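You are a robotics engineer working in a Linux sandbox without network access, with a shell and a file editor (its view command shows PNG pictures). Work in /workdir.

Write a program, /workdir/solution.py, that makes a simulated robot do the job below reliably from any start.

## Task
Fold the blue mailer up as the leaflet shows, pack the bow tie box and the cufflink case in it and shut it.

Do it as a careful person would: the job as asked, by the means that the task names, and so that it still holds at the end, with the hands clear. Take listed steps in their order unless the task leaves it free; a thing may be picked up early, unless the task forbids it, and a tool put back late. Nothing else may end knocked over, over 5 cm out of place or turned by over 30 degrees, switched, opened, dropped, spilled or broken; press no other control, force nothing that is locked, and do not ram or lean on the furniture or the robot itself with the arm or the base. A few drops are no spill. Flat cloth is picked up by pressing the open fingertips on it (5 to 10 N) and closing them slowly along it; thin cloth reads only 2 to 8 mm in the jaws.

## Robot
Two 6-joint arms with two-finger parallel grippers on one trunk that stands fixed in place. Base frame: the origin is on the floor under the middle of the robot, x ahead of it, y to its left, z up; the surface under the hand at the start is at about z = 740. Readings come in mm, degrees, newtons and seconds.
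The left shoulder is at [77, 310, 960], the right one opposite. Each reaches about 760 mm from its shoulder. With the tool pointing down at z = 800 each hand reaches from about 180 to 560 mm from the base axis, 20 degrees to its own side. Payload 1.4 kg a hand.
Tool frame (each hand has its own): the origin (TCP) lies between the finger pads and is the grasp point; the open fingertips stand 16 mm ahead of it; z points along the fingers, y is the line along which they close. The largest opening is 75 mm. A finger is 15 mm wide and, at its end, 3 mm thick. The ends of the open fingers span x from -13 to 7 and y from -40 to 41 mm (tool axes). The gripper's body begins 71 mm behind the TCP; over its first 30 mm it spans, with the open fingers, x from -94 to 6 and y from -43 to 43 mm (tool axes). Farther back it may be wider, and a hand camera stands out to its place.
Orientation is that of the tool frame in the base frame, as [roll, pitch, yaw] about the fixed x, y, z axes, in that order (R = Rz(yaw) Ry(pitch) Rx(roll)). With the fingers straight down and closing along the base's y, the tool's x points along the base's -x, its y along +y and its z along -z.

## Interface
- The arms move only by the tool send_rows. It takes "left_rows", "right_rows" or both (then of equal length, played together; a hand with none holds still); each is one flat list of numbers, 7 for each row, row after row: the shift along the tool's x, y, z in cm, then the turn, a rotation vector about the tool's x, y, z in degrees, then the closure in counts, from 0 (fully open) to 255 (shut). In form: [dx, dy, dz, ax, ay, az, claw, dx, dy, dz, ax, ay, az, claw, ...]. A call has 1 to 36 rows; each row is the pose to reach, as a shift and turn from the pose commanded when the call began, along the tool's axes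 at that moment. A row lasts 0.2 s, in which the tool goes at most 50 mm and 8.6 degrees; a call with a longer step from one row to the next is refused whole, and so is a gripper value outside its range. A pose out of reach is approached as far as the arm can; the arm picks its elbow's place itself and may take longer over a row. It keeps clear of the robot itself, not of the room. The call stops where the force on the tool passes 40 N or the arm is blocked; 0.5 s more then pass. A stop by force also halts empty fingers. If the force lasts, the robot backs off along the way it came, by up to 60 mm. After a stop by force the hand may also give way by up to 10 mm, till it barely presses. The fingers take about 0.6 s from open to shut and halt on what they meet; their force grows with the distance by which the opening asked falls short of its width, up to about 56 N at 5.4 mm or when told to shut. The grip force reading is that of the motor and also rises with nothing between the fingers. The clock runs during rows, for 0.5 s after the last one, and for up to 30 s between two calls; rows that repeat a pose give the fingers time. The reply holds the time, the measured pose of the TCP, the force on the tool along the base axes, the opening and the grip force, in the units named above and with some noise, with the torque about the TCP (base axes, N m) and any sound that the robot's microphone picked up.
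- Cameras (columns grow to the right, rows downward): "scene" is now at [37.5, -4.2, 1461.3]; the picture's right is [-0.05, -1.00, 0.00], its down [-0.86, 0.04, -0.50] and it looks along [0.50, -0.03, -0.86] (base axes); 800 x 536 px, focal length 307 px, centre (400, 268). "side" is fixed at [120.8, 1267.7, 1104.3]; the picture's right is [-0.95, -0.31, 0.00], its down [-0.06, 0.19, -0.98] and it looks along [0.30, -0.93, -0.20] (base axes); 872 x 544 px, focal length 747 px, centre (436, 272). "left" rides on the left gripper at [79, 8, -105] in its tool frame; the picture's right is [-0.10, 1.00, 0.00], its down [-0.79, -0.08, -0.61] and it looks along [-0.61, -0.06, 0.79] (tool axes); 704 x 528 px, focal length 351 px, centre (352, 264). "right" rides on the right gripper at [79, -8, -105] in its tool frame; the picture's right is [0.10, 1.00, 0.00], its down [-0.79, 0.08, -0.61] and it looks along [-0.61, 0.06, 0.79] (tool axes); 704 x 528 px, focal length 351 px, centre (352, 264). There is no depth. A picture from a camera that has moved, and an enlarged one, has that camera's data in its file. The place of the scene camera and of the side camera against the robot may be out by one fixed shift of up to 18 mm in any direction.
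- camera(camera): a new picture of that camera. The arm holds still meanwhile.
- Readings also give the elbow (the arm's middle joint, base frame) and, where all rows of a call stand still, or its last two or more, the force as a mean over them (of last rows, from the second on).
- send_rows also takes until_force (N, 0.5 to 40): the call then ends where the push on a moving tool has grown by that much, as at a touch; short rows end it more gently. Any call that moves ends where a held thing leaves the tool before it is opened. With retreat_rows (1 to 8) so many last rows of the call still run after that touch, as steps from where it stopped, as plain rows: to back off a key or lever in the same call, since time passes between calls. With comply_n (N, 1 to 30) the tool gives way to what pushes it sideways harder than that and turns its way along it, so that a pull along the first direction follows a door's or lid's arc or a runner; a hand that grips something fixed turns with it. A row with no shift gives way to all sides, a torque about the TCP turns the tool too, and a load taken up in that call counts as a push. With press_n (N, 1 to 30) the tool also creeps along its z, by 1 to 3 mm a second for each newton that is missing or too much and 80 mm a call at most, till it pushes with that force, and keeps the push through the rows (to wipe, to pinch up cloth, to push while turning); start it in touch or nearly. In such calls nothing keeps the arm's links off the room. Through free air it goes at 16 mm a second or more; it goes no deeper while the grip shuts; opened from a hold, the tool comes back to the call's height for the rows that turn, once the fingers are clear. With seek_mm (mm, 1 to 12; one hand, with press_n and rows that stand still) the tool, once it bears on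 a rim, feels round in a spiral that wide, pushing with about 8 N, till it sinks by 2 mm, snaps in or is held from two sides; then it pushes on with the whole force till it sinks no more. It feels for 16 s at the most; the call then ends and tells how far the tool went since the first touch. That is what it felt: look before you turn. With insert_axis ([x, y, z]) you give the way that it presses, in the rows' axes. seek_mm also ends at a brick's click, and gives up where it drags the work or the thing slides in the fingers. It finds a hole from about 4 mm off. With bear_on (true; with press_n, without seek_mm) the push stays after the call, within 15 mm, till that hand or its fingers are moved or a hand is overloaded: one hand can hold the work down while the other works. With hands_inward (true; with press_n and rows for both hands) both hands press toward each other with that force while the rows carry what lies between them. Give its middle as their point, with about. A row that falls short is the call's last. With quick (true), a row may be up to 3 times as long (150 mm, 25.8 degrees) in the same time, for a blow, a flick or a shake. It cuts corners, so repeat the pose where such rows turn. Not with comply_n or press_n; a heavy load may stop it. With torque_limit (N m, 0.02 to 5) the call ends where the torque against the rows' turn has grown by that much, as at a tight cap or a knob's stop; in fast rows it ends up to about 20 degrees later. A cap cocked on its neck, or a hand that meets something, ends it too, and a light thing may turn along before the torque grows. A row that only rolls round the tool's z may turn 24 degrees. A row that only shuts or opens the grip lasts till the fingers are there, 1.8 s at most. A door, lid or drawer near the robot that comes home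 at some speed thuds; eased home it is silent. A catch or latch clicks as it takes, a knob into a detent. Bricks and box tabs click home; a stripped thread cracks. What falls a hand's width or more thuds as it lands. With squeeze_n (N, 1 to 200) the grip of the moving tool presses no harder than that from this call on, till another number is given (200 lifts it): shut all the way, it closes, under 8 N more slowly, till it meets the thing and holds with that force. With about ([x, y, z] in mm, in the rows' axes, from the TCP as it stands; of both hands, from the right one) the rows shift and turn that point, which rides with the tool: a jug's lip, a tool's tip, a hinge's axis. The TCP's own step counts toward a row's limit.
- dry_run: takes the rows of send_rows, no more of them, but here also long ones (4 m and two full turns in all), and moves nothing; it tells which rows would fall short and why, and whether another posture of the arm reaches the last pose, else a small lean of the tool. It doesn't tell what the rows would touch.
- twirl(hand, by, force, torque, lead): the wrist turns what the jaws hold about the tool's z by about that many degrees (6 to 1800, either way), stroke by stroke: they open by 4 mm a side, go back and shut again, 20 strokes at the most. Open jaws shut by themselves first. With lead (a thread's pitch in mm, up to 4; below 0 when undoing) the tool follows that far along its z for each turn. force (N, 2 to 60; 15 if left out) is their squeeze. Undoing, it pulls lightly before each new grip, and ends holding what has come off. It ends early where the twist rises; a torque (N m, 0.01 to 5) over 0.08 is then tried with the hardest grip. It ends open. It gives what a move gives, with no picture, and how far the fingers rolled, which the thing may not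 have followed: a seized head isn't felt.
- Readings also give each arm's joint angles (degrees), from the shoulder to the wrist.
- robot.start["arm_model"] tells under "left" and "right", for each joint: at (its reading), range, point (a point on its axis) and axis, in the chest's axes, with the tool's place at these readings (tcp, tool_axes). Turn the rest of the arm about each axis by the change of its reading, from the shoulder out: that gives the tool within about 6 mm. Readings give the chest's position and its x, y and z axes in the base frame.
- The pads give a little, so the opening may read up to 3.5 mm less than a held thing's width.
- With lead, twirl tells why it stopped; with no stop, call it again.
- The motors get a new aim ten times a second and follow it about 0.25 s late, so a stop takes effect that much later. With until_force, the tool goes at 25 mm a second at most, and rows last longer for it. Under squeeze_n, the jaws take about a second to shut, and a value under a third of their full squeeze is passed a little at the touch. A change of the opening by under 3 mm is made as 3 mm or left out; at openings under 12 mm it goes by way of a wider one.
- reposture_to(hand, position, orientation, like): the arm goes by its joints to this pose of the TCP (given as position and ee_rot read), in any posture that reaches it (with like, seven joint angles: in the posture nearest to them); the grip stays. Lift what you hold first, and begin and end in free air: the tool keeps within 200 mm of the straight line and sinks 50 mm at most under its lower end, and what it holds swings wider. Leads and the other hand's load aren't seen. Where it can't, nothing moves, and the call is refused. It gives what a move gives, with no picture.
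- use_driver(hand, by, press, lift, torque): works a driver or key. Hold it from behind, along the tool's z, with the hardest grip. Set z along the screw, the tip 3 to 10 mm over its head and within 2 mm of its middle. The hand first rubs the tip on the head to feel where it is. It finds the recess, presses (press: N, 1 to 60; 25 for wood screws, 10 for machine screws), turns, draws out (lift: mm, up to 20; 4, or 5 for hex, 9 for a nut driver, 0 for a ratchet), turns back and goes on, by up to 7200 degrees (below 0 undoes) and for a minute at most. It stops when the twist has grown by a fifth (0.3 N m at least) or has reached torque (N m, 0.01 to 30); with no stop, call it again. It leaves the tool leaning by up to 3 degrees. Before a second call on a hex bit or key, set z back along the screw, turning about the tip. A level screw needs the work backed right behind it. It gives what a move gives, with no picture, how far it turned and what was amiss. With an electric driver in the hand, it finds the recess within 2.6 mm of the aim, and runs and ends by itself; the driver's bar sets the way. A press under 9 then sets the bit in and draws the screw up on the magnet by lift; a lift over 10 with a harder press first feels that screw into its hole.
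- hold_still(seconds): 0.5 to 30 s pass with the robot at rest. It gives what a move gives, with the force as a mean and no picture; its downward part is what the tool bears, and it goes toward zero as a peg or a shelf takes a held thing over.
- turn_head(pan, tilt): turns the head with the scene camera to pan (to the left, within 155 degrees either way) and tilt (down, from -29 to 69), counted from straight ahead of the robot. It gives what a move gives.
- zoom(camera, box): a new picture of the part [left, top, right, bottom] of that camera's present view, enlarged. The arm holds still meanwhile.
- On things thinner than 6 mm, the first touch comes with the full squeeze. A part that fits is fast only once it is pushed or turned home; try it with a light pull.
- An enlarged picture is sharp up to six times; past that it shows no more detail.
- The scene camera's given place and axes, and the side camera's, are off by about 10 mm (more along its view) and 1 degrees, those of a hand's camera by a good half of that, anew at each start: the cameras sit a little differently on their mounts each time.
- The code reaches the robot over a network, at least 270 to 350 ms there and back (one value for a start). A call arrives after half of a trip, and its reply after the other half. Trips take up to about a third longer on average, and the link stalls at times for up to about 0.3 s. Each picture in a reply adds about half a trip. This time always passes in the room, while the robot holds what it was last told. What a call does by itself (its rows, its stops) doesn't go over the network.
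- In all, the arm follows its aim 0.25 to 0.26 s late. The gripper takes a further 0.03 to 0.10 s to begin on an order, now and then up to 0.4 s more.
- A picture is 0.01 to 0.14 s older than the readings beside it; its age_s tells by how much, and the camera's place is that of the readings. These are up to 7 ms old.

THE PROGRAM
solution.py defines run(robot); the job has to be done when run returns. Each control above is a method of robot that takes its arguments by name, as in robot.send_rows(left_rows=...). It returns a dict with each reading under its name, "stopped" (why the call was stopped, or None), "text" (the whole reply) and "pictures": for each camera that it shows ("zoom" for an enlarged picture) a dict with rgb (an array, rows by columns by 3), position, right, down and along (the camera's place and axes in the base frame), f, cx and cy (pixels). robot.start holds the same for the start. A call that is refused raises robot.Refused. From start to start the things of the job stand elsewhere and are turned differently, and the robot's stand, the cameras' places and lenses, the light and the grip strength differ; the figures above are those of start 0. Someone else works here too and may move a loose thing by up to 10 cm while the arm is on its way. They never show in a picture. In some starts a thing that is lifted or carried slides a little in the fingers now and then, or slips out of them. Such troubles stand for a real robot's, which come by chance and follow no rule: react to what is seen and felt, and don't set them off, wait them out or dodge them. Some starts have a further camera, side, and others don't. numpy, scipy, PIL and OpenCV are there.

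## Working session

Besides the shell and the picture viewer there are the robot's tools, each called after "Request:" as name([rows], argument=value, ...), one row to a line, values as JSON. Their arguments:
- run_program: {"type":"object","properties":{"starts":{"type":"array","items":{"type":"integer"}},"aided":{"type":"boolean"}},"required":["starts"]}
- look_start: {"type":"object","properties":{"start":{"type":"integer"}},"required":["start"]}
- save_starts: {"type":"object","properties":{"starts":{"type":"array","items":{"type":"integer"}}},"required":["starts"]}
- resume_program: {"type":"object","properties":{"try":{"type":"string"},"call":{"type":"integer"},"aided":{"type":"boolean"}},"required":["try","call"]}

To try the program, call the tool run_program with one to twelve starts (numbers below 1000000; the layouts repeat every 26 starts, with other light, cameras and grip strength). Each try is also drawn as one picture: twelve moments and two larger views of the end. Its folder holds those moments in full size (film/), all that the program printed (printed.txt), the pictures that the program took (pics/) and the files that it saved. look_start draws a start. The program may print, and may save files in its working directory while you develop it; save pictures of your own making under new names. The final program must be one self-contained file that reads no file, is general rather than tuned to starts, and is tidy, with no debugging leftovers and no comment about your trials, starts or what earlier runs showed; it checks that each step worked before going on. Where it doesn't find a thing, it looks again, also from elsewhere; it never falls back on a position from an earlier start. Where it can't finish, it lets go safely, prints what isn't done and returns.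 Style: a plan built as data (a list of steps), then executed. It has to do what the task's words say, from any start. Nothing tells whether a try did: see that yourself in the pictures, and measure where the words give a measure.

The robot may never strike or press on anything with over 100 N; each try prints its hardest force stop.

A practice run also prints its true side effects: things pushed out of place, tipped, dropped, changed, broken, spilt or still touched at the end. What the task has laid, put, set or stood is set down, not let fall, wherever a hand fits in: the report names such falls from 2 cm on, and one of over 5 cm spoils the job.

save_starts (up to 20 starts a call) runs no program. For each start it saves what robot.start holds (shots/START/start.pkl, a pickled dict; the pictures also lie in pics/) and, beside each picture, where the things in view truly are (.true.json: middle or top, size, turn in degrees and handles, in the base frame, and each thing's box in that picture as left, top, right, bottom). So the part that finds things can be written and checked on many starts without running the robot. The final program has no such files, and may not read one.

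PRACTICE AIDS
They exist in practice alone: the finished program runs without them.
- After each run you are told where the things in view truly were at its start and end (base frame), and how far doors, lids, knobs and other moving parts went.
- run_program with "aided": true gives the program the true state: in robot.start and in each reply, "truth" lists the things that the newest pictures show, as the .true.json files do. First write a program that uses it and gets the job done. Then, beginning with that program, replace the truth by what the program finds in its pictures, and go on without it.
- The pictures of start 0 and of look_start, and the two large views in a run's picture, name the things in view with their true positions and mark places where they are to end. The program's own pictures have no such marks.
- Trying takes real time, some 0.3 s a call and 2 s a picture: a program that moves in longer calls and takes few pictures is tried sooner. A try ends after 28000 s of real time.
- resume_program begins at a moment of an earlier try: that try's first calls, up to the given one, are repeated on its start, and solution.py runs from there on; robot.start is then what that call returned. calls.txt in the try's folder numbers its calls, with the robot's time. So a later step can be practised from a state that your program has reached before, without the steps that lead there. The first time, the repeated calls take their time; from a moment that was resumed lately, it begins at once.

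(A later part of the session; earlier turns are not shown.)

```bash
cd /workdir && cat src/5_job.py
```

```text
# ---------------------------------------------------------------- the job

FACING = {'x': 424, 'y': 0, 'yaw': -90}
LEANS = (0, 8, 16, 24, 32)
ROLLED = {'outer': 90, 'top': 82, 'inner': 98}
ARCHED = {'outer': 51, 'top': 42, 'inner': 61}
WINGS = tuple(('wing', side) for side in SIDES)
Berth = namedtuple('Berth', 'place camera hold tilt entry')
BERTHS = {BOW_TIE: Berth(vec(-3, 31, CARD), -X, Hold(False, (12, 18), 0), 23, vec(0, -30, 85)),
          CUFFLINKS: Berth(vec(10, -22, CARD), -Y, Hold(True, (27,), 8), 0, vec(0, 0, 85))}


def on_side(angles, side):
    return {(name, side): angle for name, angle in angles.items()}


class Job(Workbench):
    """The actions of the plan, the looks that follow them, and the tests of their effect."""

    def __init__(self, robot):
        super().__init__(robot)
        self.lid_side, self.items, self.unsure = None, {}, set(ITEMS)
        self.calibrated, self.presses = set(), dict.fromkeys(SIDES, 0)
        self.groups, self.outcomes, self.up_to_date = [], [], False

    # -- looking

    def expect(self, groups, *outcomes):
        """Notes for the next look which creases may move, and the states they may end in."""
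        self.groups, self.outcomes = groups, [self.mailer.but(angles) for angles in outcomes]

    def look(self):
        """Takes the hands aside and reads the mailer's place and the creases that may have moved."""
        self.rig.play(hover({side: [self.aside(side)] for side in SIDES}))
        for side, arm in self.arms.items():
            if arm.adrift or np.abs(arm.aim - arm.joints).max() > 2:
                self.rig.pin_down(side, self.aside(side))
        self.unsure = set(ITEMS)
        guesses = self.outcomes + [self.mailer]
        groups = self.groups or [('back',) if self.mailer['lid'] < 10 else ('lid', 'tuck')]
        for margin in (45, 200, 45):
            corners = np.vstack([corners for guess in guesses for corners in guess.corners()])
            view = self.rig.closeup(corners, margin)
            found, share = read_mailer(view, guesses, groups)
            if share > 0.62 and view.shows(view.project(found.world((0, 0, 0)))):
                self.mailer = found
                if found['lid'] > 20:
                    self.look_from_side()
                self.up_to_date = True
                return self.expect([])
            guesses = [guess.but({key: found[key] for key in PLACE}) for guess in guesses]
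        raise Setback('the mailer cannot be made out')

    def look_from_side(self):
        """Reads the lid and its tuck flap in a hand camera, which sees them in profile."""
        for side in (RIGHT, LEFT):
            pose = self.at(vec(235 * side, -10, 190), slanted(-Y, 0, side * X, 46), opening=OPEN,
                           step=45, swing=True)
            if self.arms[side].reaches(pose):
                self.rig.play(hover({side: [pose]}, rest=1))
                found, share = read_mailer(self.rig.snapshot(side).view, [self.mailer],
                                           [('lid', 'tuck')])
                self.rig.play(hover({side: [self.aside(side)]}))
                if share > 0.6:
                    self.mailer = self.mailer.but({key: found[key] for key in ('lid', 'tuck')})
                    return

    def item(self, item):
        """An item's place. If in doubt, it is sought where it was last, then all over the table."""
        if item not in self.unsure:
            return self.items[item]
        places = [(vec(self.edge + 260, y * item.side, TABLE), 270) for y in (-380, 0, 380)]
        if item in self.items:
            places.insert(0, (self.items[item].origin, 130))
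        for point, margin in places:
            for near in red_patches(self.rig.closeup(point, margin), item, self.edge):
                body, share = fit_item(self.rig.closeup(near, 90), item, near, self.mailer)
                if share > 0.55:
                    self.items[item] = body
                    self.unsure.remove(item)
                    return body
        raise Setback(f'the {item.name} is not in view')

    def sight_item(self, item, side):
        """Corrects an item's place by the camera of the hand above it."""
        view, before = self.rig.snapshot(side).view, self.items[item]
        for near in red_patches(view, item, self.edge):
            body, share = fit_item(view, item, near, self.mailer)
            if share > 0.55 and np.linalg.norm(body.origin - before.origin) < 25 \
                    and abs(wrap(body['yaw'] - before['yaw'], 180)) < 12:
                return body.but({'yaw': before['yaw'] + wrap(body['yaw'] - before['yaw'], 180)})
        raise Setback(f'the {item.name} is no longer where it was')

    # -- acting

    def perform(self, candidates):
        """Plays the first list of moves that the arms can follow, if the mailer is still there."""
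        moves = self.rig.choose(candidates)
        self.rig.play(moves[0])
        view = self.rig.closeup(np.vstack(self.mailer.corners()), 100)
        swaying = [self.mailer.but({'back': self.mailer['back'] + sway}) for sway in (-7, 0, 7)]
        if stray_card(view, swaying, 12) > 900:
            raise Setback('the mailer is no longer as it was seen')
        self.rig.play(*moves[1:])

    def withdraw(self):
        """Lets go of any card, draws both hands back along their fingers and takes them aside."""
        for side, arm in self.arms.items():
            opening = min(arm.width + 20, OPEN) if arm.width > 1.5 else 0
            free = arm.here(opening=opening, force=np.zeros(3), step=20)
            ways = [[free, free, free.back(back), free.back(back).but(up * Z, step=30)]
                    for back, up in ((50, 70), (30, 40), (0, 40), (0, 0))]
            for way in ways:
                with contextlib.suppress(Setback):
                    self.rig.play(move({side: way}, squeeze_n=200))
                    break
        for side in SIDES:
            with contextlib.suppress(Setback):
                self.rig.play(move({side: [self.aside(side)]}))
            with contextlib.suppress(Setback):
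                self.rig.pin_down(side, self.aside(side))

    def survey(self):
        """Finds the table's edge and the flat blank, and corrects the scene camera's place by it."""
        for side in SIDES:
            self.rig.pin_down(side, self.aside(side))
        for pan, tilt in ((0, 62), (0, 50), (20, 62), (-20, 62)):
            self.rig.call('turn_head', pan=pan, tilt=tilt)
            view = self.rig.scene()
            self.edge = find_table_edge(view)
            view.horizon = self.edge + 510
            with contextlib.suppress(Setback):
                blank = search_mailer(view, Mailer({'x': 400}), range(0, 360, 3))
                view = self.rig.closeup(np.vstack(blank.corners()), 45)
                blank, _ = fit_rigid(view, blank, BLANK, blue_ends, (25, 15, 10))
                seen = sight_blank(view, blank, view.camera, blank.origin, (12, 8, 5, 3, 3))
                if len(seen.points) > 0.55 * len(BLANK.points):
                    self.mailer, self.rig.overview.camera = blank, seen.camera
                    self.lid_side = LEFT if abs(wrap(blank['yaw'])) < 90 else RIGHT
                    return

    def calibrate(self, side):
        """Learns the arm's errors from hand camera pictures of the flat blank."""
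        before, away, snapshots = self.mailer, outward(side), []
        middle = before.world((0, 40, 0))
        middle = vec(np.clip(middle[0], 380, 450), np.clip(middle[1], -80, 80), TABLE)
        for offset, axes in ((vec(-30, 0, 130) + 150 * away, leaning(side, 10, 0)),
                             (vec(-90, 0, 70) + 40 * away, leaning(side, 5, 28)),
                             (vec(-20, 0, 60) - 10 * away, leaning(side, 30, 12)),
                             (vec(-80, 0, 100) + 70 * away, leaning(side, 0, -10, -X - 0.6 * away)),
                             (vec(20, 0, 60) + 130 * away, leaning(side, 25, 5, away)),
                             (vec(-40, 0, 70) + 200 * away, leaning(side, 40, 0, away - X))):
            pose = goal(middle + offset, axes, OPEN, step=45, swing=True)
            if self.arms[side].reaches(pose):
                self.rig.play(hover({side: [pose]}, rest=1))
                snapshots.append(self.rig.snapshot(side))
        self.look()
        if np.abs(self.mailer.world(BLANK.points) - before.world(BLANK.points)).max() > 2:
            raise Setback('the mailer was moved while it served as a target')
        self.arms[side].model = calibrate_arm(side, snapshots, self.mailer)
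        self.calibrated.add(side)
        if len(self.calibrated) == len(SIDES):
            self.anchor()

    def anchor(self):
        """Shifts the scene camera's frame, in which the arms were checked, onto the robot's own."""
        drift = np.mean([arm.model.shift for arm in self.arms.values()], 0) * vec(1, 1, 0)
        for arm in self.arms.values():
            arm.model.shift = arm.model.shift - drift
        view = self.rig.overview
        view.camera = view.camera._replace(place=view.camera.place - drift)
        view.horizon -= drift[0]
        self.edge -= drift[0]
        self.mailer = self.mailer.but(zip('xy', self.mailer.origin - drift))

    def arm_for(self, item):
        y = self.item(item)['y']
        return item.side if abs(y) < 140 else LEFT if y > 0 else RIGHT

    def transfer(self, item, hold, routes):
        """Takes an item along the first route that the arm can follow, and tells which arm.

        A route is made for a grasp. It also serves as the way to an item that is in the box.
        """
        body, width = self.item(item), item.size[0 if hold.lengthwise else 1]
        side = self.arm_for(item)
        boxed = self.mailer.floor_under(body.origin) and self.folded(45, 'front')

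        def moves(grasp, route):
            way = [stop.but(opening=OPEN) for stop in route[:-1]] if boxed \
                else [grasp.lookout.but(45 * Z, swing=True), grasp.lookout]
            lift = [grasp.goal.but(15 * Z), grasp.goal.but(40 * Z, step=25)]
            return ([hover({side: way}, rest=1)], self.pick_up(side, grasp.goal, width),
                    self.set_down(side, lift + (route[-2:] if boxed else route), width))

        for make, (index, grasp) in itertools.product(routes, enumerate(self.grasps(body, side, hold))):
            route = make(side, grasp)
            if all(map(self.rig.can_play, moves(grasp, route))):
                break
        else:
            raise OutOfReach(f'the {item.name} is out of reach')
        self.rig.play(*moves(grasp, route)[0])
        if not boxed:
            grasp = list(self.grasps(self.sight_item(item, side), side, hold))[index]
        _, taking, carrying = moves(grasp, route)
        self.rig.play(*taking)
        if abs(self.arms[side].width - width) > 6:
            raise Setback(f'the {item.name} is not between the fingers')
        self.items[item] = body.but(zip('xy', route[-1].tip))
        try:
            self.rig.play(*carrying)
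        except Setback:
            arm = self.arms[side]
            if arm.opening == 0 and abs(arm.width - width) < 6:
                up = arm.here().but(max(route[0].tip[2] - arm.tip[2], 0) * Z)
                home = [up, route[0], grasp.goal.but(40 * Z, step=35, swing=True), grasp.goal]
                self.rig.play(*self.set_down(side, home, width))
            raise
        return side

    def park(self, item):
        """Moves an item to the side of the table, clear of the blank and the hands."""
        def route(spin, side, grasp):
            point = vec(max(self.edge + 80, 370), 0, TABLE + grasp.height) + 465 * outward(side)
            place = goal(point, slanted(X, 0, turn(spin * Z) @ outward(side), grasp.lean), step=10)
            return [place.but(40 * Z, step=35, swing=True), place]

        try:
            self.transfer(item, Hold(False, (5, 15, -5, 25), 0),
                          [functools.partial(route, spin) for spin in (0, 30, -30, 60, -60, 90, -90)])
        except OutOfReach:
            self.rig.play(*self.rig.choose(self.shoves(self.item(item), self.arm_for(item), item)))

    def pack(self, item):
        """Sets an item in the box, with the hand slanted so that its wrist clears the lid."""
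        berth = BERTHS[item]

        def route(side, grasp):
            level = self.at(berth.place + grasp.height * Z - berth.hold.offset * berth.camera,
                            slanted(X, 0, berth.camera, grasp.lean), step=10)
            place = level.turned(self.mailer.world(berth.place - item.size[1] / 2 * Y),
                                 self.mailer.axes @ X * berth.tilt)
            above = place.but(self.mailer.axes @ berth.entry, step=30)
            return [above.but(170 * outward(side), step=35, swing=True), above, place]

        try:
            side = self.transfer(item, berth.hold, [route])
        except OutOfReach:
            return self.park(item)
        self.rig.play(move({side: [self.arms[side].here().but(170 * outward(side), step=45)]}))

    def layout(self):
        """Where the flat blank is to lie: across the table, with its lid toward one arm."""
        return Mailer({'x': np.clip(self.edge + 85, 400, 430), 'y': 100 * self.lid_side,
                       'yaw': 90 + 90 * self.lid_side})

    def drag_blank(self):
        """Slides the flat blank toward its place, as far as one stroke can take it."""
        def pose(shift, spin):
            body = self.mailer.but({'yaw': self.mailer['yaw'] + spin})
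            return body.but(zip('xy', self.mailer.world(HUB) + shift - body.axes @ HUB))

        def farthest(body):
            return body.world(BLANK.points)[:, 0].max()

        end, shares = self.layout(), (1, 0.6, 0.3, 0)
        way, angle = end.world(HUB) - self.mailer.world(HUB), wrap(end['yaw'] - self.mailer['yaw'])
        strokes = [(way * a, np.clip(angle, -75, 75) * b) for a in shares for b in shares if a or b]
        strokes.sort(key=lambda s: np.hypot(np.linalg.norm(way - s[0]), 2.6 * (angle - s[1])))
        for shift, spin in strokes:
            poses = [pose(shift * k / 8, spin * k / 8) for k in range(9)]
            if max(map(farthest, poses)) < max(farthest(self.mailer) + 5, self.edge + 525):
                with contextlib.suppress(OutOfReach):
                    self.expect([], poses[-1].state)
                    return self.perform(self.drag_strokes(poses))
        raise Setback('the blank cannot be reached with both hands')

    def bend_up(self, panel):
        side, length, inset, squeeze = (self.lid_side, 61, 30, 14) if panel == 'tuck' \
            else (-self.lid_side, 67, 40, 18)
        near = self.lid_side * X
        self.expect([(panel,)], {panel: 18})
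        self.perform(self.peel(side, panel, length, near, inset * near, lean, squeeze=squeeze)
                     for lean in LEANS)

    def raise_back(self):
        self.expect([('back',), ('tuck',)] + [(('back ear', s),) for s in SIDES], {'back': 86})
        self.perform(self.raise_back_wall(self.lid_side, self.lid_side * X, lean) for lean in LEANS)

    def raise_front(self):
        self.expect([('back',), ('front',)] + [(('front ear', s),) for s in SIDES], {'front': 85})
        self.perform(self.raise_front_wall(-self.lid_side, self.lid_side * X, lean) for lean in LEANS)

    def face_robot(self):
        """Slides the mailer by its front wall toward the place where it is finished."""
        side = RIGHT if (self.mailer.axes @ Y)[1] >= 0 else LEFT
        _, moves, result = max((self.carry_box(side, sign * X, FACING) for sign in (side, -side)),
                               key=lambda way: way[0])
        self.expect([] if self.rig.clicks else [('back',), ('front',)], result.state)
        self.perform([moves] if moves else [])

    @contextlib.contextmanager
    def held_by(self, side):
        """While this lasts, one hand holds the mailer down by its front wall."""
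        grip = self.wall_grip(side * X, 50 * side * X, 30)
        self.perform([self.take_wall(side, grip, 15)])
        yield grip
        self.rig.play(*self.leave_wall(side, grip))

    def fold_ears(self, side):
        ears = [(wall + ' ear', side) for wall in ('front', 'back')]
        self.expect([('back',), ('front',)] + [(ear,) for ear in ears], dict.fromkeys(ears, 84))
        with self.held_by(-side):
            for wall, ear in zip(('front', 'back'), ears):
                if self.mailer[ear] < 70:
                    self.perform(self.fold_ear(side, wall, lean) for lean in LEANS)
                    self.mailer = self.mailer.but({ear: 84})

    def expect_side(self, side):
        inside = {'front': 88, 'back': 89, ('front ear', side): 89, ('back ear', side): 89}
        self.expect([('back',), (('outer', side),)],
                    on_side(ROLLED, side) | inside, on_side(ARCHED, side))

    def roll_in(self, side):
        self.expect_side(side)
        with self.held_by(-side) as grip:
            if self.mailer['back'] < 87:
                self.perform(self.right_back_wall(side, lean) for lean in (0, 6, 12))
                self.mailer = self.mailer.but({'back': 88})
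            self.perform(self.roll_side(side, grip, lean) for lean in (25, 20, 15))

    def click_in(self, side):
        """Presses a side wall's tabs home; if that has failed before, strokes them down first."""
        self.expect_side(side)
        failures = self.presses[side]
        self.presses[side] += 1
        if failures:
            with self.held_by(-side):
                self.perform(self.stroke_side(side, lean, PINCHES[failures % len(PINCHES)])
                             for lean in (25, 20, 15))
        self.perform(self.seat_tabs(side, lean) for lean in (5, 10))

    def tuck_wings(self):
        self.expect([('lid',)] + [(wing,) for wing in WINGS],
                    {'lid': 52, **dict.fromkeys(WINGS, 88)}, {'lid': 14, **dict.fromkeys(WINGS, 52)})
        self.perform(self.fold_wings(39) + self.lower_lid(RIGHT, lean, 39, 70) for lean in (25, 15, 35))

    def bend_tuck(self):
        self.expect([('lid', 'tuck')], {'lid': 46, 'tuck': 72})
        self.perform(self.fold_tuck(RIGHT, lean, tilt) for lean in (30, 25, 35) for tilt in (0, 8, 16))

    def shut(self):
        self.expect([('lid', 'tuck')], {'lid': 90, 'tuck': 89})
        if self.tuck_inside():
            self.perform(self.press_lid(RIGHT, lean) for lean in (10, 20))
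        else:
            self.perform(self.shut_lid(RIGHT, lean, tilt) for lean in (30, 25, 35) for tilt in (0, 8, 16))

    # -- testing

    def parked(self, item):
        body = self.item(item)
        return abs(body['y']) > 430 and np.linalg.norm((body.origin - shoulder(item.side))[:2]) < 450

    def packed(self, item):
        corners = self.item(item).world(np.pad(footprint(item), ((0, 0), (0, 1))))
        u, v, _ = self.mailer.local(corners).T
        return np.abs(u).max() < 84 and v.min() > -52 and v.max() < 62

    def laid_out(self):
        end = self.layout()
        return np.linalg.norm(end.world(HUB) - self.mailer.world(HUB)) < 20 \
            and abs(wrap(end['yaw'] - self.mailer['yaw'])) < 7

    def facing(self):
        x, y, yaw = (self.mailer[key] - FACING[key] for key in PLACE)
        return abs(x) < 11 and abs(y) < 20 and abs(wrap(yaw)) < 6

    def folded(self, angle, *creases):
        return all(self.mailer[crease] >= angle for crease in creases)

    def tuck_inside(self):
        """The lid stays down only with its tuck flap inside, which then cannot be seen."""
        _, v, z = self.spot('tuck', 61, {})[0]
        return self.folded(82, 'lid') or v > -62 and z < 60


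Step = namedtuple('Step', 'what action done needs tries', defaults=((), 4))


def make_plan(job):
    """The steps in their order. A step's needs are earlier steps that have to hold for it."""
    def step(what, action, done, *args, **how):
        return Step(what, functools.partial(action, *args), done, **how)

    def sided(make):
        return [make(side, job.arms[side].name) for side in SIDES]

    def ears_step(side, name):
        return step(f'fold the {name} ears in', job.fold_ears,
                    lambda: job.folded(70, ('front ear', side), ('back ear', side)), side, needs=[face])

    def side_steps(side, name):
        roll = step(f'roll the {name} side wall in', job.roll_in,
                    lambda: job.folded(75, ('outer', side), ('inner', side)), side, needs=[face])
        return [roll, step(f'click the {name} tabs home', job.click_in,
                           lambda: job.rig.clicks >= 2 * (1 + SIDES.index(side)), side, needs=[roll])]

    face = step('turn the mailer to face the robot', job.face_robot, job.facing, tries=6)
    wings = step('fold the wings into the box', job.tuck_wings,
                 lambda: job.folded(72, *WINGS) and job.folded(30, 'lid'), needs=[face])
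    tuck = step('fold the tuck flap', job.bend_tuck,
                lambda: job.tuck_inside() or job.folded(55, 'tuck') and job.mailer['lid'] < 57,
                needs=[wings])
    return [
        step('find the flat mailer', job.survey, lambda: job.mailer is not None, tries=2),
        *sided(lambda side, name: step(f'check the {name} arm against its camera', job.calibrate,
                                       lambda: side in job.calibrated, side)),
        *(step(f'move the {item.name} out of the way', job.park,
               functools.partial(job.parked, item), item, tries=5) for item in ITEMS),
        step('lay the blank out between the hands', job.drag_blank, job.laid_out, tries=8),
        step('bend up the front wall', job.bend_up, lambda: job.folded(11, 'front'), 'front'),
        step('bend up the tuck flap', job.bend_up, lambda: job.folded(10, 'tuck'), 'tuck'),
        step('raise the back wall', job.raise_back, lambda: job.folded(70, 'back')),
        step('raise the front wall', job.raise_front, lambda: job.folded(72, 'front')),
        face,
        *sided(ears_step),
        *itertools.chain(*sided(side_steps)),
        *(step(f'pack the {item.name}', job.pack, functools.partial(job.packed, item), item,
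               needs=[face], tries=5) for item in ITEMS),
        wings,
        tuck,
        step('shut the lid', job.shut, lambda: job.folded(86, 'lid'), needs=[tuck]),
    ]


def carry_out(job, step):
    """Tries a step until its effect is seen; tells whether it was."""
    for attempt in range(step.tries + 1):
        try:
            if job.mailer and not job.up_to_date:
                job.look()
            if step.done():
                return True
            if attempt == step.tries or not all(carry_out(job, need) for need in step.needs):
                return False
            job.up_to_date = False
            step.action()
        except Setback as setback:
            print(f'{step.what}: {setback}')
            job.withdraw()
    return False


def run(robot):
    job = Job(robot)
    plan = make_plan(job)
    for index, step in enumerate(plan):
        if not carry_out(job, step):
            print('Not done:', '; '.join(left.what for left in plan[index:]))
            return
    print('The mailer is folded, packed and shut.')
```

```bash
cd /workdir && cat src/3_motion.py; cat dev/mk.py dev/full.py dev/dbg.py
```

```text
# ---------------------------------------------------------------- motion

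OPEN = 75.0
JOINT_STIFFNESS = np.radians(vec(80, 80, 80, 20, 20, 20)) * 1000  # N mm for each degree
JOINT_FRICTION = vec(0.3, 0.7, 0.55, 0.3, 0.42, 0.48)  # degrees by which a joint trails


class Goal(namedtuple('Goal', 'tip axes opening force lever step swing')):
    """A fingertip pose in the base frame, and the force to exert at `lever` from the tip.

    It is reached at `step` mm a row, in a straight line or, with `swing`, joint by joint.
    """

    def but(self, shift=0, **changes):
        return self._replace(**{'tip': self.tip + shift, **changes})

    def back(self, distance, **changes):
        return self.but(-distance * self.axes[:, 2], **changes)

    def turned(self, pivot, spin, **changes):
        return self.but(tip=pivot + turn(spin) @ (self.tip - pivot), axes=turn(spin) @ self.axes,
                        **changes)


def goal(tip, axes, opening=0.0, force=(0, 0, 0), lever=(0, 0, 0), step=30, swing=False):
    return Goal(vec(*tip), axes, opening, vec(*force), vec(*lever), step, swing)


def clears_stand(side, joints):
    """Whether the hand camera and the wrist keep off the robot's own stand."""
    tip, axes, _ = forward(side, joints)
    camera, wrist = tip + axes @ vec(79, 0, -121), tip - axes @ LINKS[5]
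    return (camera[0] > 208 or camera[2] > 895) and wrist[0] > 190


Move = namedtuple('Move', 'paths free options')


def move(paths, **options):
    """One call's worth of motion: a list of goals for each hand that takes part."""
    return Move(paths, False, options)


def hover(paths, **options):
    """A move that ends in free air, where the arms' sag can be learnt."""
    return Move(paths, True, options)


class Arm:
    """Turns goals into rows, making up for the soft joints and their friction."""

    def __init__(self, side, reply):
        self.side, self.name = side, 'left' if side == LEFT else 'right'
        self.model = Kinematics(side)
        self.sag, self.slack = np.zeros(6), np.zeros(6)
        self.read(reply)
        self.opening, self.adrift = OPEN, False
        self.give_in()

    def read(self, reply):
        self.joints = np.delete(reply[self.name + '_joint angles'], 2).astype(float)
        self.width = reply[self.name + '_grip_width']
        self.push = vec(*reply.get(self.name + '_mean force', reply[self.name + '_force']))

    def give_in(self):
        """Takes the place where the arm stands as the one commanded."""
        self.aim, self.sent = self.joints.copy(), self.joints.copy()
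        self.strain = np.zeros(6)
        self.force, self.lever = np.zeros((2, 3))

    @property
    def tip(self):
        return self.model.pose(self.joints)[0]

    def here(self, **changes):
        """The goal that was last aimed at."""
        return goal(*self.model.pose(self.aim), self.opening, self.force, self.lever).but(**changes)

    def reaches(self, *goals):
        return all(joints is not None and clears_stand(self.side, joints)
                   for joints in (self.model.joints(g.tip, g.axes) for g in goals))

    def solve(self, tip, axes):
        joints = self.model.joints(tip, axes)
        if joints is None:
            raise Setback(f'the {self.name} arm cannot reach {np.round(tip)}')
        return joints

    def rows_needed(self, start, end):
        a, b = self.solve(start.tip, start.axes), self.solve(end.tip, end.axes)
        poses = [self.model.pose(a + (b - a) * k / 6) for k in range(7)] if end.swing \
            else [start[:2], end[:2]]
        way = sum(np.linalg.norm(q[0] - p[0]) for p, q in zip(poses, poses[1:]))
        angle = sum(np.linalg.norm(rotvec(p[1].T @ q[1])) for p, q in zip(poses, poses[1:]))
        return int(np.ceil(max(way / end.step, angle / min(7, end.step / 2), 0.1,
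                               np.linalg.norm(end.force - start.force) / 9)))

    def between(self, start, end, share):
        if end.swing:
            a, b = self.solve(start.tip, start.axes), self.solve(end.tip, end.axes)
            joints = a + (b - a) * share
        else:
            joints = self.solve(start.tip + (end.tip - start.tip) * share,
                                start.axes @ turn(share * rotvec(start.axes.T @ end.axes)))
        return (joints, start.force + (end.force - start.force) * share,
                start.lever + (end.lever - start.lever) * share, end.opening)

    def loaded(self, joints, force, lever):
        """The joint angles to ask for so that the arm stands at these and exerts the force."""
        tip, _, hinges = forward(self.side, joints)
        torque = vec(*(np.cross(axis, tip + lever - place) @ force for place, axis in hinges))
        return joints + self.sag + torque / JOINT_STIFFNESS

    def command(self, joints, force, lever, opening):
        """Aims at the next state, and gives the joint angles to ask for on the way there."""
        self.slack = np.clip(self.slack + (joints - self.aim) / 0.2, -1, 1)
        self.aim, self.force, self.lever, self.opening = joints, force, lever, opening
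        return self.loaded(joints, force, lever) + self.strain + self.slack * JOINT_FRICTION

    def tcp(self, joints):
        tip, axes, _ = forward(self.side, joints)
        return tip - axes @ TCP_TO_TIP, axes

    def stride(self, a, b):
        """The step between two commands, as a share of the longest that a row may take."""
        (p, turned), (q, axes) = self.tcp(a), self.tcp(b)
        return max(np.linalg.norm(q - p) / 48, np.linalg.norm(rotvec(turned.T @ axes)) / 8.2)

    def row(self, joints, opening):
        (origin, frame), (place, axes) = self.tcp(self.sent), self.tcp(joints)
        return [float(value) for value in (*((place - origin) @ frame / 10),
                                           *rotvec(frame.T @ axes),
                                           round(255 * (1 - opening / OPEN)))]


SHORTFALL = re.compile(r'\(row (\d+):.*?short by ([\d.]+) mm and ([\d.]+) degrees')


def as_rows(arms, commands):
    """The robot's arguments for a list of commands, each with joints and opening for every arm."""
    return {arm.name + '_rows': [value for command in commands for value in arm.row(*command[k])]
            for k, arm in enumerate(arms)}


class Rig:
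    """The two arms, the cameras and the microphone."""

    def __init__(self, robot):
        self.robot = robot
        self.arms = {side: Arm(side, robot.start) for side in SIDES}
        self.overview, self.clicks = None, 0

    def call(self, control, **arguments):
        try:
            reply = getattr(self.robot, control)(**arguments)
        except self.robot.Refused as refusal:
            raise Setback(f'{control} was refused: {refusal}') from refusal
        self.clicks += str(reply.get('heard')).count('click')
        if 'left_joint angles' in reply:
            for arm in self.arms.values():
                arm.read(reply)
        return reply

    def move(self, paths, rest=0, wait=0, firm=False, tolerance=np.inf, **options):
        """Takes each hand through its list of goals; hands keep time goal by goal.

        The last goal is kept for `rest` rows and `wait` seconds more.
        What the arms fall short of a firm move's end is made up for in the next firm move.
        """
        arms = [self.arms[side] for side in paths]
        starts, plan = [arm.here() for arm in arms], []
        for index in range(max(map(len, paths.values()))):
            ends = [path[min(index, len(path) - 1)] for path in paths.values()]
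            count = max(arm.rows_needed(a, b) for arm, a, b in zip(arms, starts, ends))
            plan += [[arm.between(a, b, (k + 1) / count) for arm, a, b in zip(arms, starts, ends)]
                     for k in range(count)]
            starts = ends
        commands = []
        for index, states in enumerate(plan + plan[-1:] * rest):
            for arm in () if firm else arms:
                arm.strain *= 1 - 1 / max(min(len(plan), 4) - index, 1)
            commands.append([(arm.command(*state), arm.opening) for arm, state in zip(arms, states)])
        self.send(arms, commands, **options)
        if wait:
            self.call('hold_still', seconds=wait)
        if any(np.linalg.norm(arm.tip - arm.here().tip) > tolerance for arm in arms):
            raise Setback('something is in the way of the fingers')
        for arm in arms if firm else ():
            arm.strain = np.clip(arm.strain + 0.8 * (arm.aim - arm.joints), -5, 5)

    def send(self, arms, commands, carrying=False, **options):
        """Sends joint commands as rows.

        Card that slips from the fingers does not end the move, nor does a row that falls just
        short. At any stop the robot drops the commands of both arms, so they are given anew.
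        """
        while commands:
            rows, last = [], [arm.sent for arm in arms]
            for asked in commands:
                count = 1 + int(max(arm.stride(a, b) for arm, a, (b, _) in zip(arms, last, asked)))
                rows += [[(a + (b - a) * (k + 1) / count, opening)
                          for a, (b, opening) in zip(last, asked)] for k in range(count)]
                last = [joints for joints, _ in asked]
            played = min(len(rows), 36)
            reply = self.call('send_rows', **options, **as_rows(arms, rows[:played]))
            stopped, short = reply['stopped'], SHORTFALL.search(reply['text'])
            slip = None if carrying else re.search(r'row (\d+).*left the tool', stopped or '')
            if short or slip:
                played = min(int((short or slip)[1]), len(rows) - bool(slip))
            for arm, (joints, _) in zip(arms, rows[played - 1]):
                arm.sent = joints
            idle = {arm: arm.sent for arm in self.arms.values() if arm not in arms}
            for arm in self.arms.values() if stopped else ():
                arm.sent, arm.adrift = arm.joints.copy(), True
            if stopped and not slip:
                for arm in self.arms.values():
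                    arm.give_in()
                raise Setback(f'a move was {stopped}')
            if short and (float(short[2]) > 18 or float(short[3]) > 7):
                raise Setback('a move fell short')
            for arm, joints in idle.items() if stopped else ():
                self.send([arm], [[(joints, arm.opening)]])
            commands = rows[played:]

    def play(self, *moves):
        for paths, free, options in moves:
            self.move(paths, **options)
            for side in paths if free else ():
                arm = self.arms[side]
                arm.sag += np.clip(0.6 * (arm.aim - arm.joints), -0.3, 0.3)

    def can_play(self, moves):
        return all(self.arms[side].reaches(*path) for m in moves for side, path in m.paths.items())

    def rehearse(self, moves):
        """Whether the robot itself finds the ends of these moves in reach and clear of itself."""
        goals, commands = {side: arm.here() for side, arm in self.arms.items()}, []
        for paths, _, _ in moves:
            goals.update({side: path[-1] for side, path in paths.items()})
            commands.append([(arm.loaded(arm.solve(g.tip, g.axes), g.force, g.lever), g.opening)
                             for arm, g in zip(self.arms.values(), goals.values())])
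        with contextlib.suppress(Setback):
            reply = self.call('dry_run', **as_rows(self.arms.values(), commands))
            return 'every row is in reach' in reply['text']

    def choose(self, candidates):
        """The first list of moves that the arms can follow, if possible with nothing short."""
        feasible = list(itertools.islice(filter(self.can_play, candidates), 6))
        if not feasible:
            raise OutOfReach('the work is out of reach')
        return next(filter(self.rehearse, feasible), feasible[0])

    def pin_down(self, side, target):
        """Goes to a goal by an absolute order, which makes the commanded pose known exactly."""
        arm = self.arms[side]
        joints = arm.solve(target.tip, target.axes)
        place, axes = arm.tcp(joints)
        angles = Rotation.from_matrix(axes).as_euler('xyz', degrees=True)
        self.call('reposture_to', hand=arm.name, position=place.tolist(), orientation=angles.tolist())
        arm.give_in()
        arm.aim, arm.sent, arm.adrift = joints, joints, False

    def scene(self):
        """The scene camera's whole view."""
        self.overview = View(self.call('camera', camera='scene')['pictures']['scene'])
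        return self.overview

    def closeup(self, points, margin):
        """The scene camera's enlarged view of some points and a margin round them."""
        view, points = self.overview, np.atleast_2d(points)
        pixels = view.project(points)
        low, high = pixels.min(0), pixels.max(0)
        half = (high - low) / 2 + margin * view.scale(points.mean(0))
        half = view.size * min(np.max(half / view.size), 0.5)
        middle = np.clip((low + high) / 2, half, view.size - half)
        box = [int(round(value)) for value in (*(middle - half), *(middle + half))]
        picture = self.call('zoom', camera='scene', box=box)['pictures']['zoom']
        return View(picture, view.camera, view.horizon)

    def snapshot(self, side):
        """A hand camera's picture, with the joint readings and the camera's nominal mount."""
        arm = self.arms[side]
        picture = self.call('camera', camera=arm.name)['pictures'][arm.name]
        view = View(picture, horizon=self.overview.horizon)
        tip, axes, _ = forward(side, arm.joints)
        mount = Camera((view.camera.place - tip) @ axes, axes.T @ view.camera.axes)
        view.camera = arm.model.camera(arm.joints, mount)
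        return Snapshot(view, arm.joints, mount)
import sys,glob,base64,pickle
src=''.join(open(f).read() for f in sorted(glob.glob('src/*.py')))
if len(sys.argv)>1:
    cp=''
    if len(sys.argv)>2:
        run,name=sys.argv[2].split(':'); f=glob.glob(f'runs/{run}'+('' if 'start' in run else '*')+f'/cp_{name}.pkl')[0]; raw=open(f,'rb').read(); cp=base64.b64encode(raw).decode()
        print('resume',f.split('/')[1],pickle.loads(raw)['n'])
    src+=open('dev/dbg.py').read()+f'RESUME = {cp!r}\n'+open(sys.argv[1]).read()
compile(src,'solution.py','exec'); open('solution.py','w').write(src)
def run(robot):
    j=begin(robot); trace(j,range(3,22),{}); drive(j)


# ================================================================ development only
import pickle, base64, time, traceback
np.set_printoptions(precision=1, suppress=True, linewidth=200)
SPY = None
def print(*a): SPY.log('PRINT', *a)
class Spy:
    def __init__(s, robot, n=0):
        s.r = robot; s.start = robot.start; s.Refused = robot.Refused; s.n = n; s.f = open('log.txt', 'w'); s.T = {}; s.now = {}; s.snaps = []; s.clock = 0; s.views = []; s.side = None; s.hasside = 'side' in robot.start.get('pictures', {}) or n > 0; s.note(robot.start)
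    def log(s, *a): s.f.write('%d/%.0fs ' % (s.n, s.clock) + ' '.join(map(str, a)) + '\n'); s.f.flush()
    def note(s, r):
        s.clock = r.get('clock', s.clock)
        if r.get('truth'):
            s.now = {t['name'].replace('blue mailer', '').strip(): t for t in r['truth']}; s.T.update(s.now)
        s.last = r
        for l in r['text'].split('\n'):
            if l.startswith(('stopped', 'sound', 'heard')) or 'out of reach' in l: s.log('   !!', l[:170])
    def __getattr__(s, name):
        def call(**k):
            r = getattr(s.r, name)(**k); s.n += 1; s.note(r); return r
        return call
def short(k):
    if isinstance(k, tuple): return 'lr'[k[1] > 0] + short(k[0])
    return {'lid': 'L', 'front': 'F', 'back': 'B', 'tuck': 'T'}.get(k) or ''.join(w[0] for w in k.split())
def true_angles(T):
    out = {}
    for k, v in T.items():
        if 'now' not in v: continue
        w = k.split(); s = {'left': LEFT, 'right': RIGHT}.get(w[0]); n = ' '.join(w[1:] if s else w)
        n = {'front wall': 'front', 'back wall': 'back', 'tuck flap': 'tuck', 'lid wing': 'wing', 'outer wall': 'outer', 'wall top': 'top', 'inner wall': 'inner'}.get(n, n)
        out[(n, s) if s else n] = v['now']
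    return out
def state(job, tag, *sides):
    s = job.rig.robot; m = job.mailer; only = getattr(job, 'only', None)
    t = ' '.join('%s=%.0f' % (short(k), v) for k, v in true_angles(s.now).items() if abs(v) > 2 and (not only or short(k) in only))
    for n in ('', 'bow tie box', 'cufflink case'):
        T = s.now.get(n)
        if T and (n == '' or only and 'items' in only): t += ' %s%s y%.0f t%s' % (n[:3] or 'M', vec(*T['centre']), T['yaw'], T['tilt'])
    for side in sides:
        a = job.arms[side]; t = '%s%s F%s w%.1f ' % (a.name[0], m.local(a.tip), (a.push @ m.axes).round(), a.width) + t
    s.log(tag, t)
def add_snap(tag, rgb):
    s = SPY; im = cv2.resize(rgb[:, :, ::-1], (450, 300), interpolation=cv2.INTER_AREA); im = ((im / 255.) ** 0.7 * 255).astype(np.uint8)
    cv2.putText(im, '%d %s' % (s.n, tag), (5, 20), 0, 0.6, (0, 255, 255), 2); cv2.imwrite('snap_%03d.jpg' % s.n, im)
def snap(job, tag, cam='side', at=(0, 0, 60), r=140):
    s = job.rig.robot; p = job.mailer.world(at)
    if cam == 'side' and s.hasside:
        if s.side is None:
            try: s.side = View(s.camera(camera='side')['pictures']['side'])
            except Exception: s.hasside = False; return snap(job, tag, cam, at, r)
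        c = s.side; h = vec(1.3, .87) * r * c.scale(p); m = np.clip(c.project(p), h, c.size - h)
        v = View(s.zoom(camera='side', box=[int(x) for x in (*(m - h), *(m + h))])['pictures']['zoom'])
    else: v = job.rig.closeup(p, r)
    add_snap(tag, v.rgb)
def keep(kind, v, **k):
    pickle.dump(dict(kind=kind, n=SPY.n, png=cv2.imencode('.jpg', v.rgb, [1, 97])[1], f=v.focal, cx=v.centre[0] + .5, cy=v.centre[1] + .5, cam=tuple(v.camera), horizon=v.horizon, truth=dict(SPY.now), **k), open('view_%03d.pkl' % SPY.n, 'wb'))
_read = read_mailer
def read_mailer(view, guesses, groups):
    t = time.process_time(); m, share = _read(view, guesses, groups); T = SPY.now.get(''); A = true_angles(SPY.now); keys = sum(groups, ())
    SPY.log('  see %.2f %s' % (share, vec(*(m[k] for k in PLACE))), 'err %s t%s' % (vec(m['x'] - T['centre'][0], m['y'] - T['centre'][1], wrap(m['yaw'] - T['yaw'])), T['tilt']) if T else '',
            ' '.join('%s=%.0f/%s' % (short(k), m[k], '%.0f' % A[k] if k in A else '?') for k in keys), ' '.join('%s!%.0f/%.0f' % (short(k), m[k], a) for k, a in A.items() if k not in keys and abs(a - m[k]) > 6))
    keep('mailer', view, guesses=[g.state for g in guesses], groups=groups, found=m.state); add_snap('see', view.rgb)
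    return m, share
_fit_item = fit_item
def fit_item(view, item, near, mailer):
    b, share = _fit_item(view, item, near, mailer); T = SPY.now.get(item.name); M = SPY.T.get('')
    if b: SPY.log('  item %s %.2f %s' % (item.name[:3], share, vec(*(b[k] for k in PLACE))), 'err %s z%.0f t%s' % (vec(b['x'] - T['centre'][0], b['y'] - T['centre'][1], wrap(b['yaw'] - T['yaw'], 180)), T['centre'][2], T['tilt']) if T else '', 'uv %s' % mailer.local(b.origin)[:2] if mailer.floor_under(b.origin) else '')
    keep('item', view, item=item.name, near=near, mailer=mailer.state)
    return b, share
_stray = stray_card
def stray_card(view, mailer, margin):
    a = _stray(view, mailer, margin)
    if margin > 5 and a > 250: SPY.log('  stray %.0f' % a); add_snap('stray', view.rgb)
    return a
def checkpoint(job, name):
    s = job.rig.robot; o = job.rig.overview
    d = dict(n=s.n, index=name, clicks=job.rig.clicks, arms={k: dict(vars(a), model=dict(vars(a.model))) for k, a in job.arms.items()}, cam=tuple(o.camera), f=o.focal, c=o.centre, size=o.size,
             mailer=job.mailer.state, items={k.name: v.state for k, v in job.items.items()},
             rest={k: v for k, v in vars(job).items() if k not in ('rig', 'arms', 'mailer', 'items', 'unsure', 'only', 'shots')})
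    pickle.dump(d, open('cp_%s.pkl' % name, 'wb'))
def begin(robot):
    global SPY
    d = pickle.loads(base64.b64decode(RESUME)) if RESUME else None
    SPY = spy = Spy(robot, d['n'] if d else 0)
    if d and 'left_joint angles' not in robot.start: spy.start = spy.hold_still(seconds=0.5)
    job = Job(spy); job.first = 0
    if d:
        for k, a in job.arms.items():
            m = d['arms'][k].pop('model'); vars(a).update(d['arms'][k]); a.strain = np.zeros(6); a.adrift = False; vars(a.model).update(m)
        job.rig.overview = View(dict(rgb=np.zeros((d['size'][1], d['size'][0], 3), np.uint8), f=d['f'], cx=d['c'][0] + .5, cy=d['c'][1] + .5), Camera(*d['cam']))
        job.rig.overview.horizon = d['rest']['edge'] + 510; job.mailer = Mailer(d['mailer']); job.items = {i: Body(d['items'][i.name]) for i in ITEMS if i.name in d['items']}; vars(job).update(d['rest']); job.first = d.get('index', 0); job.rig.clicks = d.get('clicks', 0)
    return job
def trace(job, steps, snaps):
    """log the hands after each contact move in these plan steps; snaps: {step: (at, r)}"""
    play = Rig.play
    def traced(rig, *moves):
        for m in moves:
            play(rig, m)
            if job.step in steps and not m.free and job.mailer:
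                state(job, '    .', *m.paths)
                if job.step in snaps: snap(job, 'step %d' % job.step, *snaps[job.step])
    Rig.play = traced
ONLY = {3: ('items',), 4: ('items',), 17: ('items',), 18: ('items',), 11: ('F', 'B', 'lfe', 'lbe'), 12: ('F', 'B', 'rfe', 'rbe'), 13: ('F', 'B', 'lo', 'lt', 'li'), 14: ('lo', 'lt', 'li'),
        15: ('F', 'B', 'ro', 'rt', 'ri'), 16: ('ro', 'rt', 'ri'), **{i: ('L', 'T', 'lw', 'rw') for i in (19, 20, 21)}}
def drive(job, stop=99, only=None):
    plan = make_plan(job)
    for i, step in list(enumerate(plan))[job.first:stop]:
        if only and i not in only: continue
        job.step = i; job.only = ONLY.get(i); SPY.log('[%d] %s' % (i, step.what))
        try: ok = carry_out(job, step)
        except Exception: SPY.log('CRASH', traceback.format_exc()[-900:]); return
        if not ok: SPY.log('FAILED', i); return
        if job.mailer: checkpoint(job, i + 1)
    SPY.log('DONE')
```

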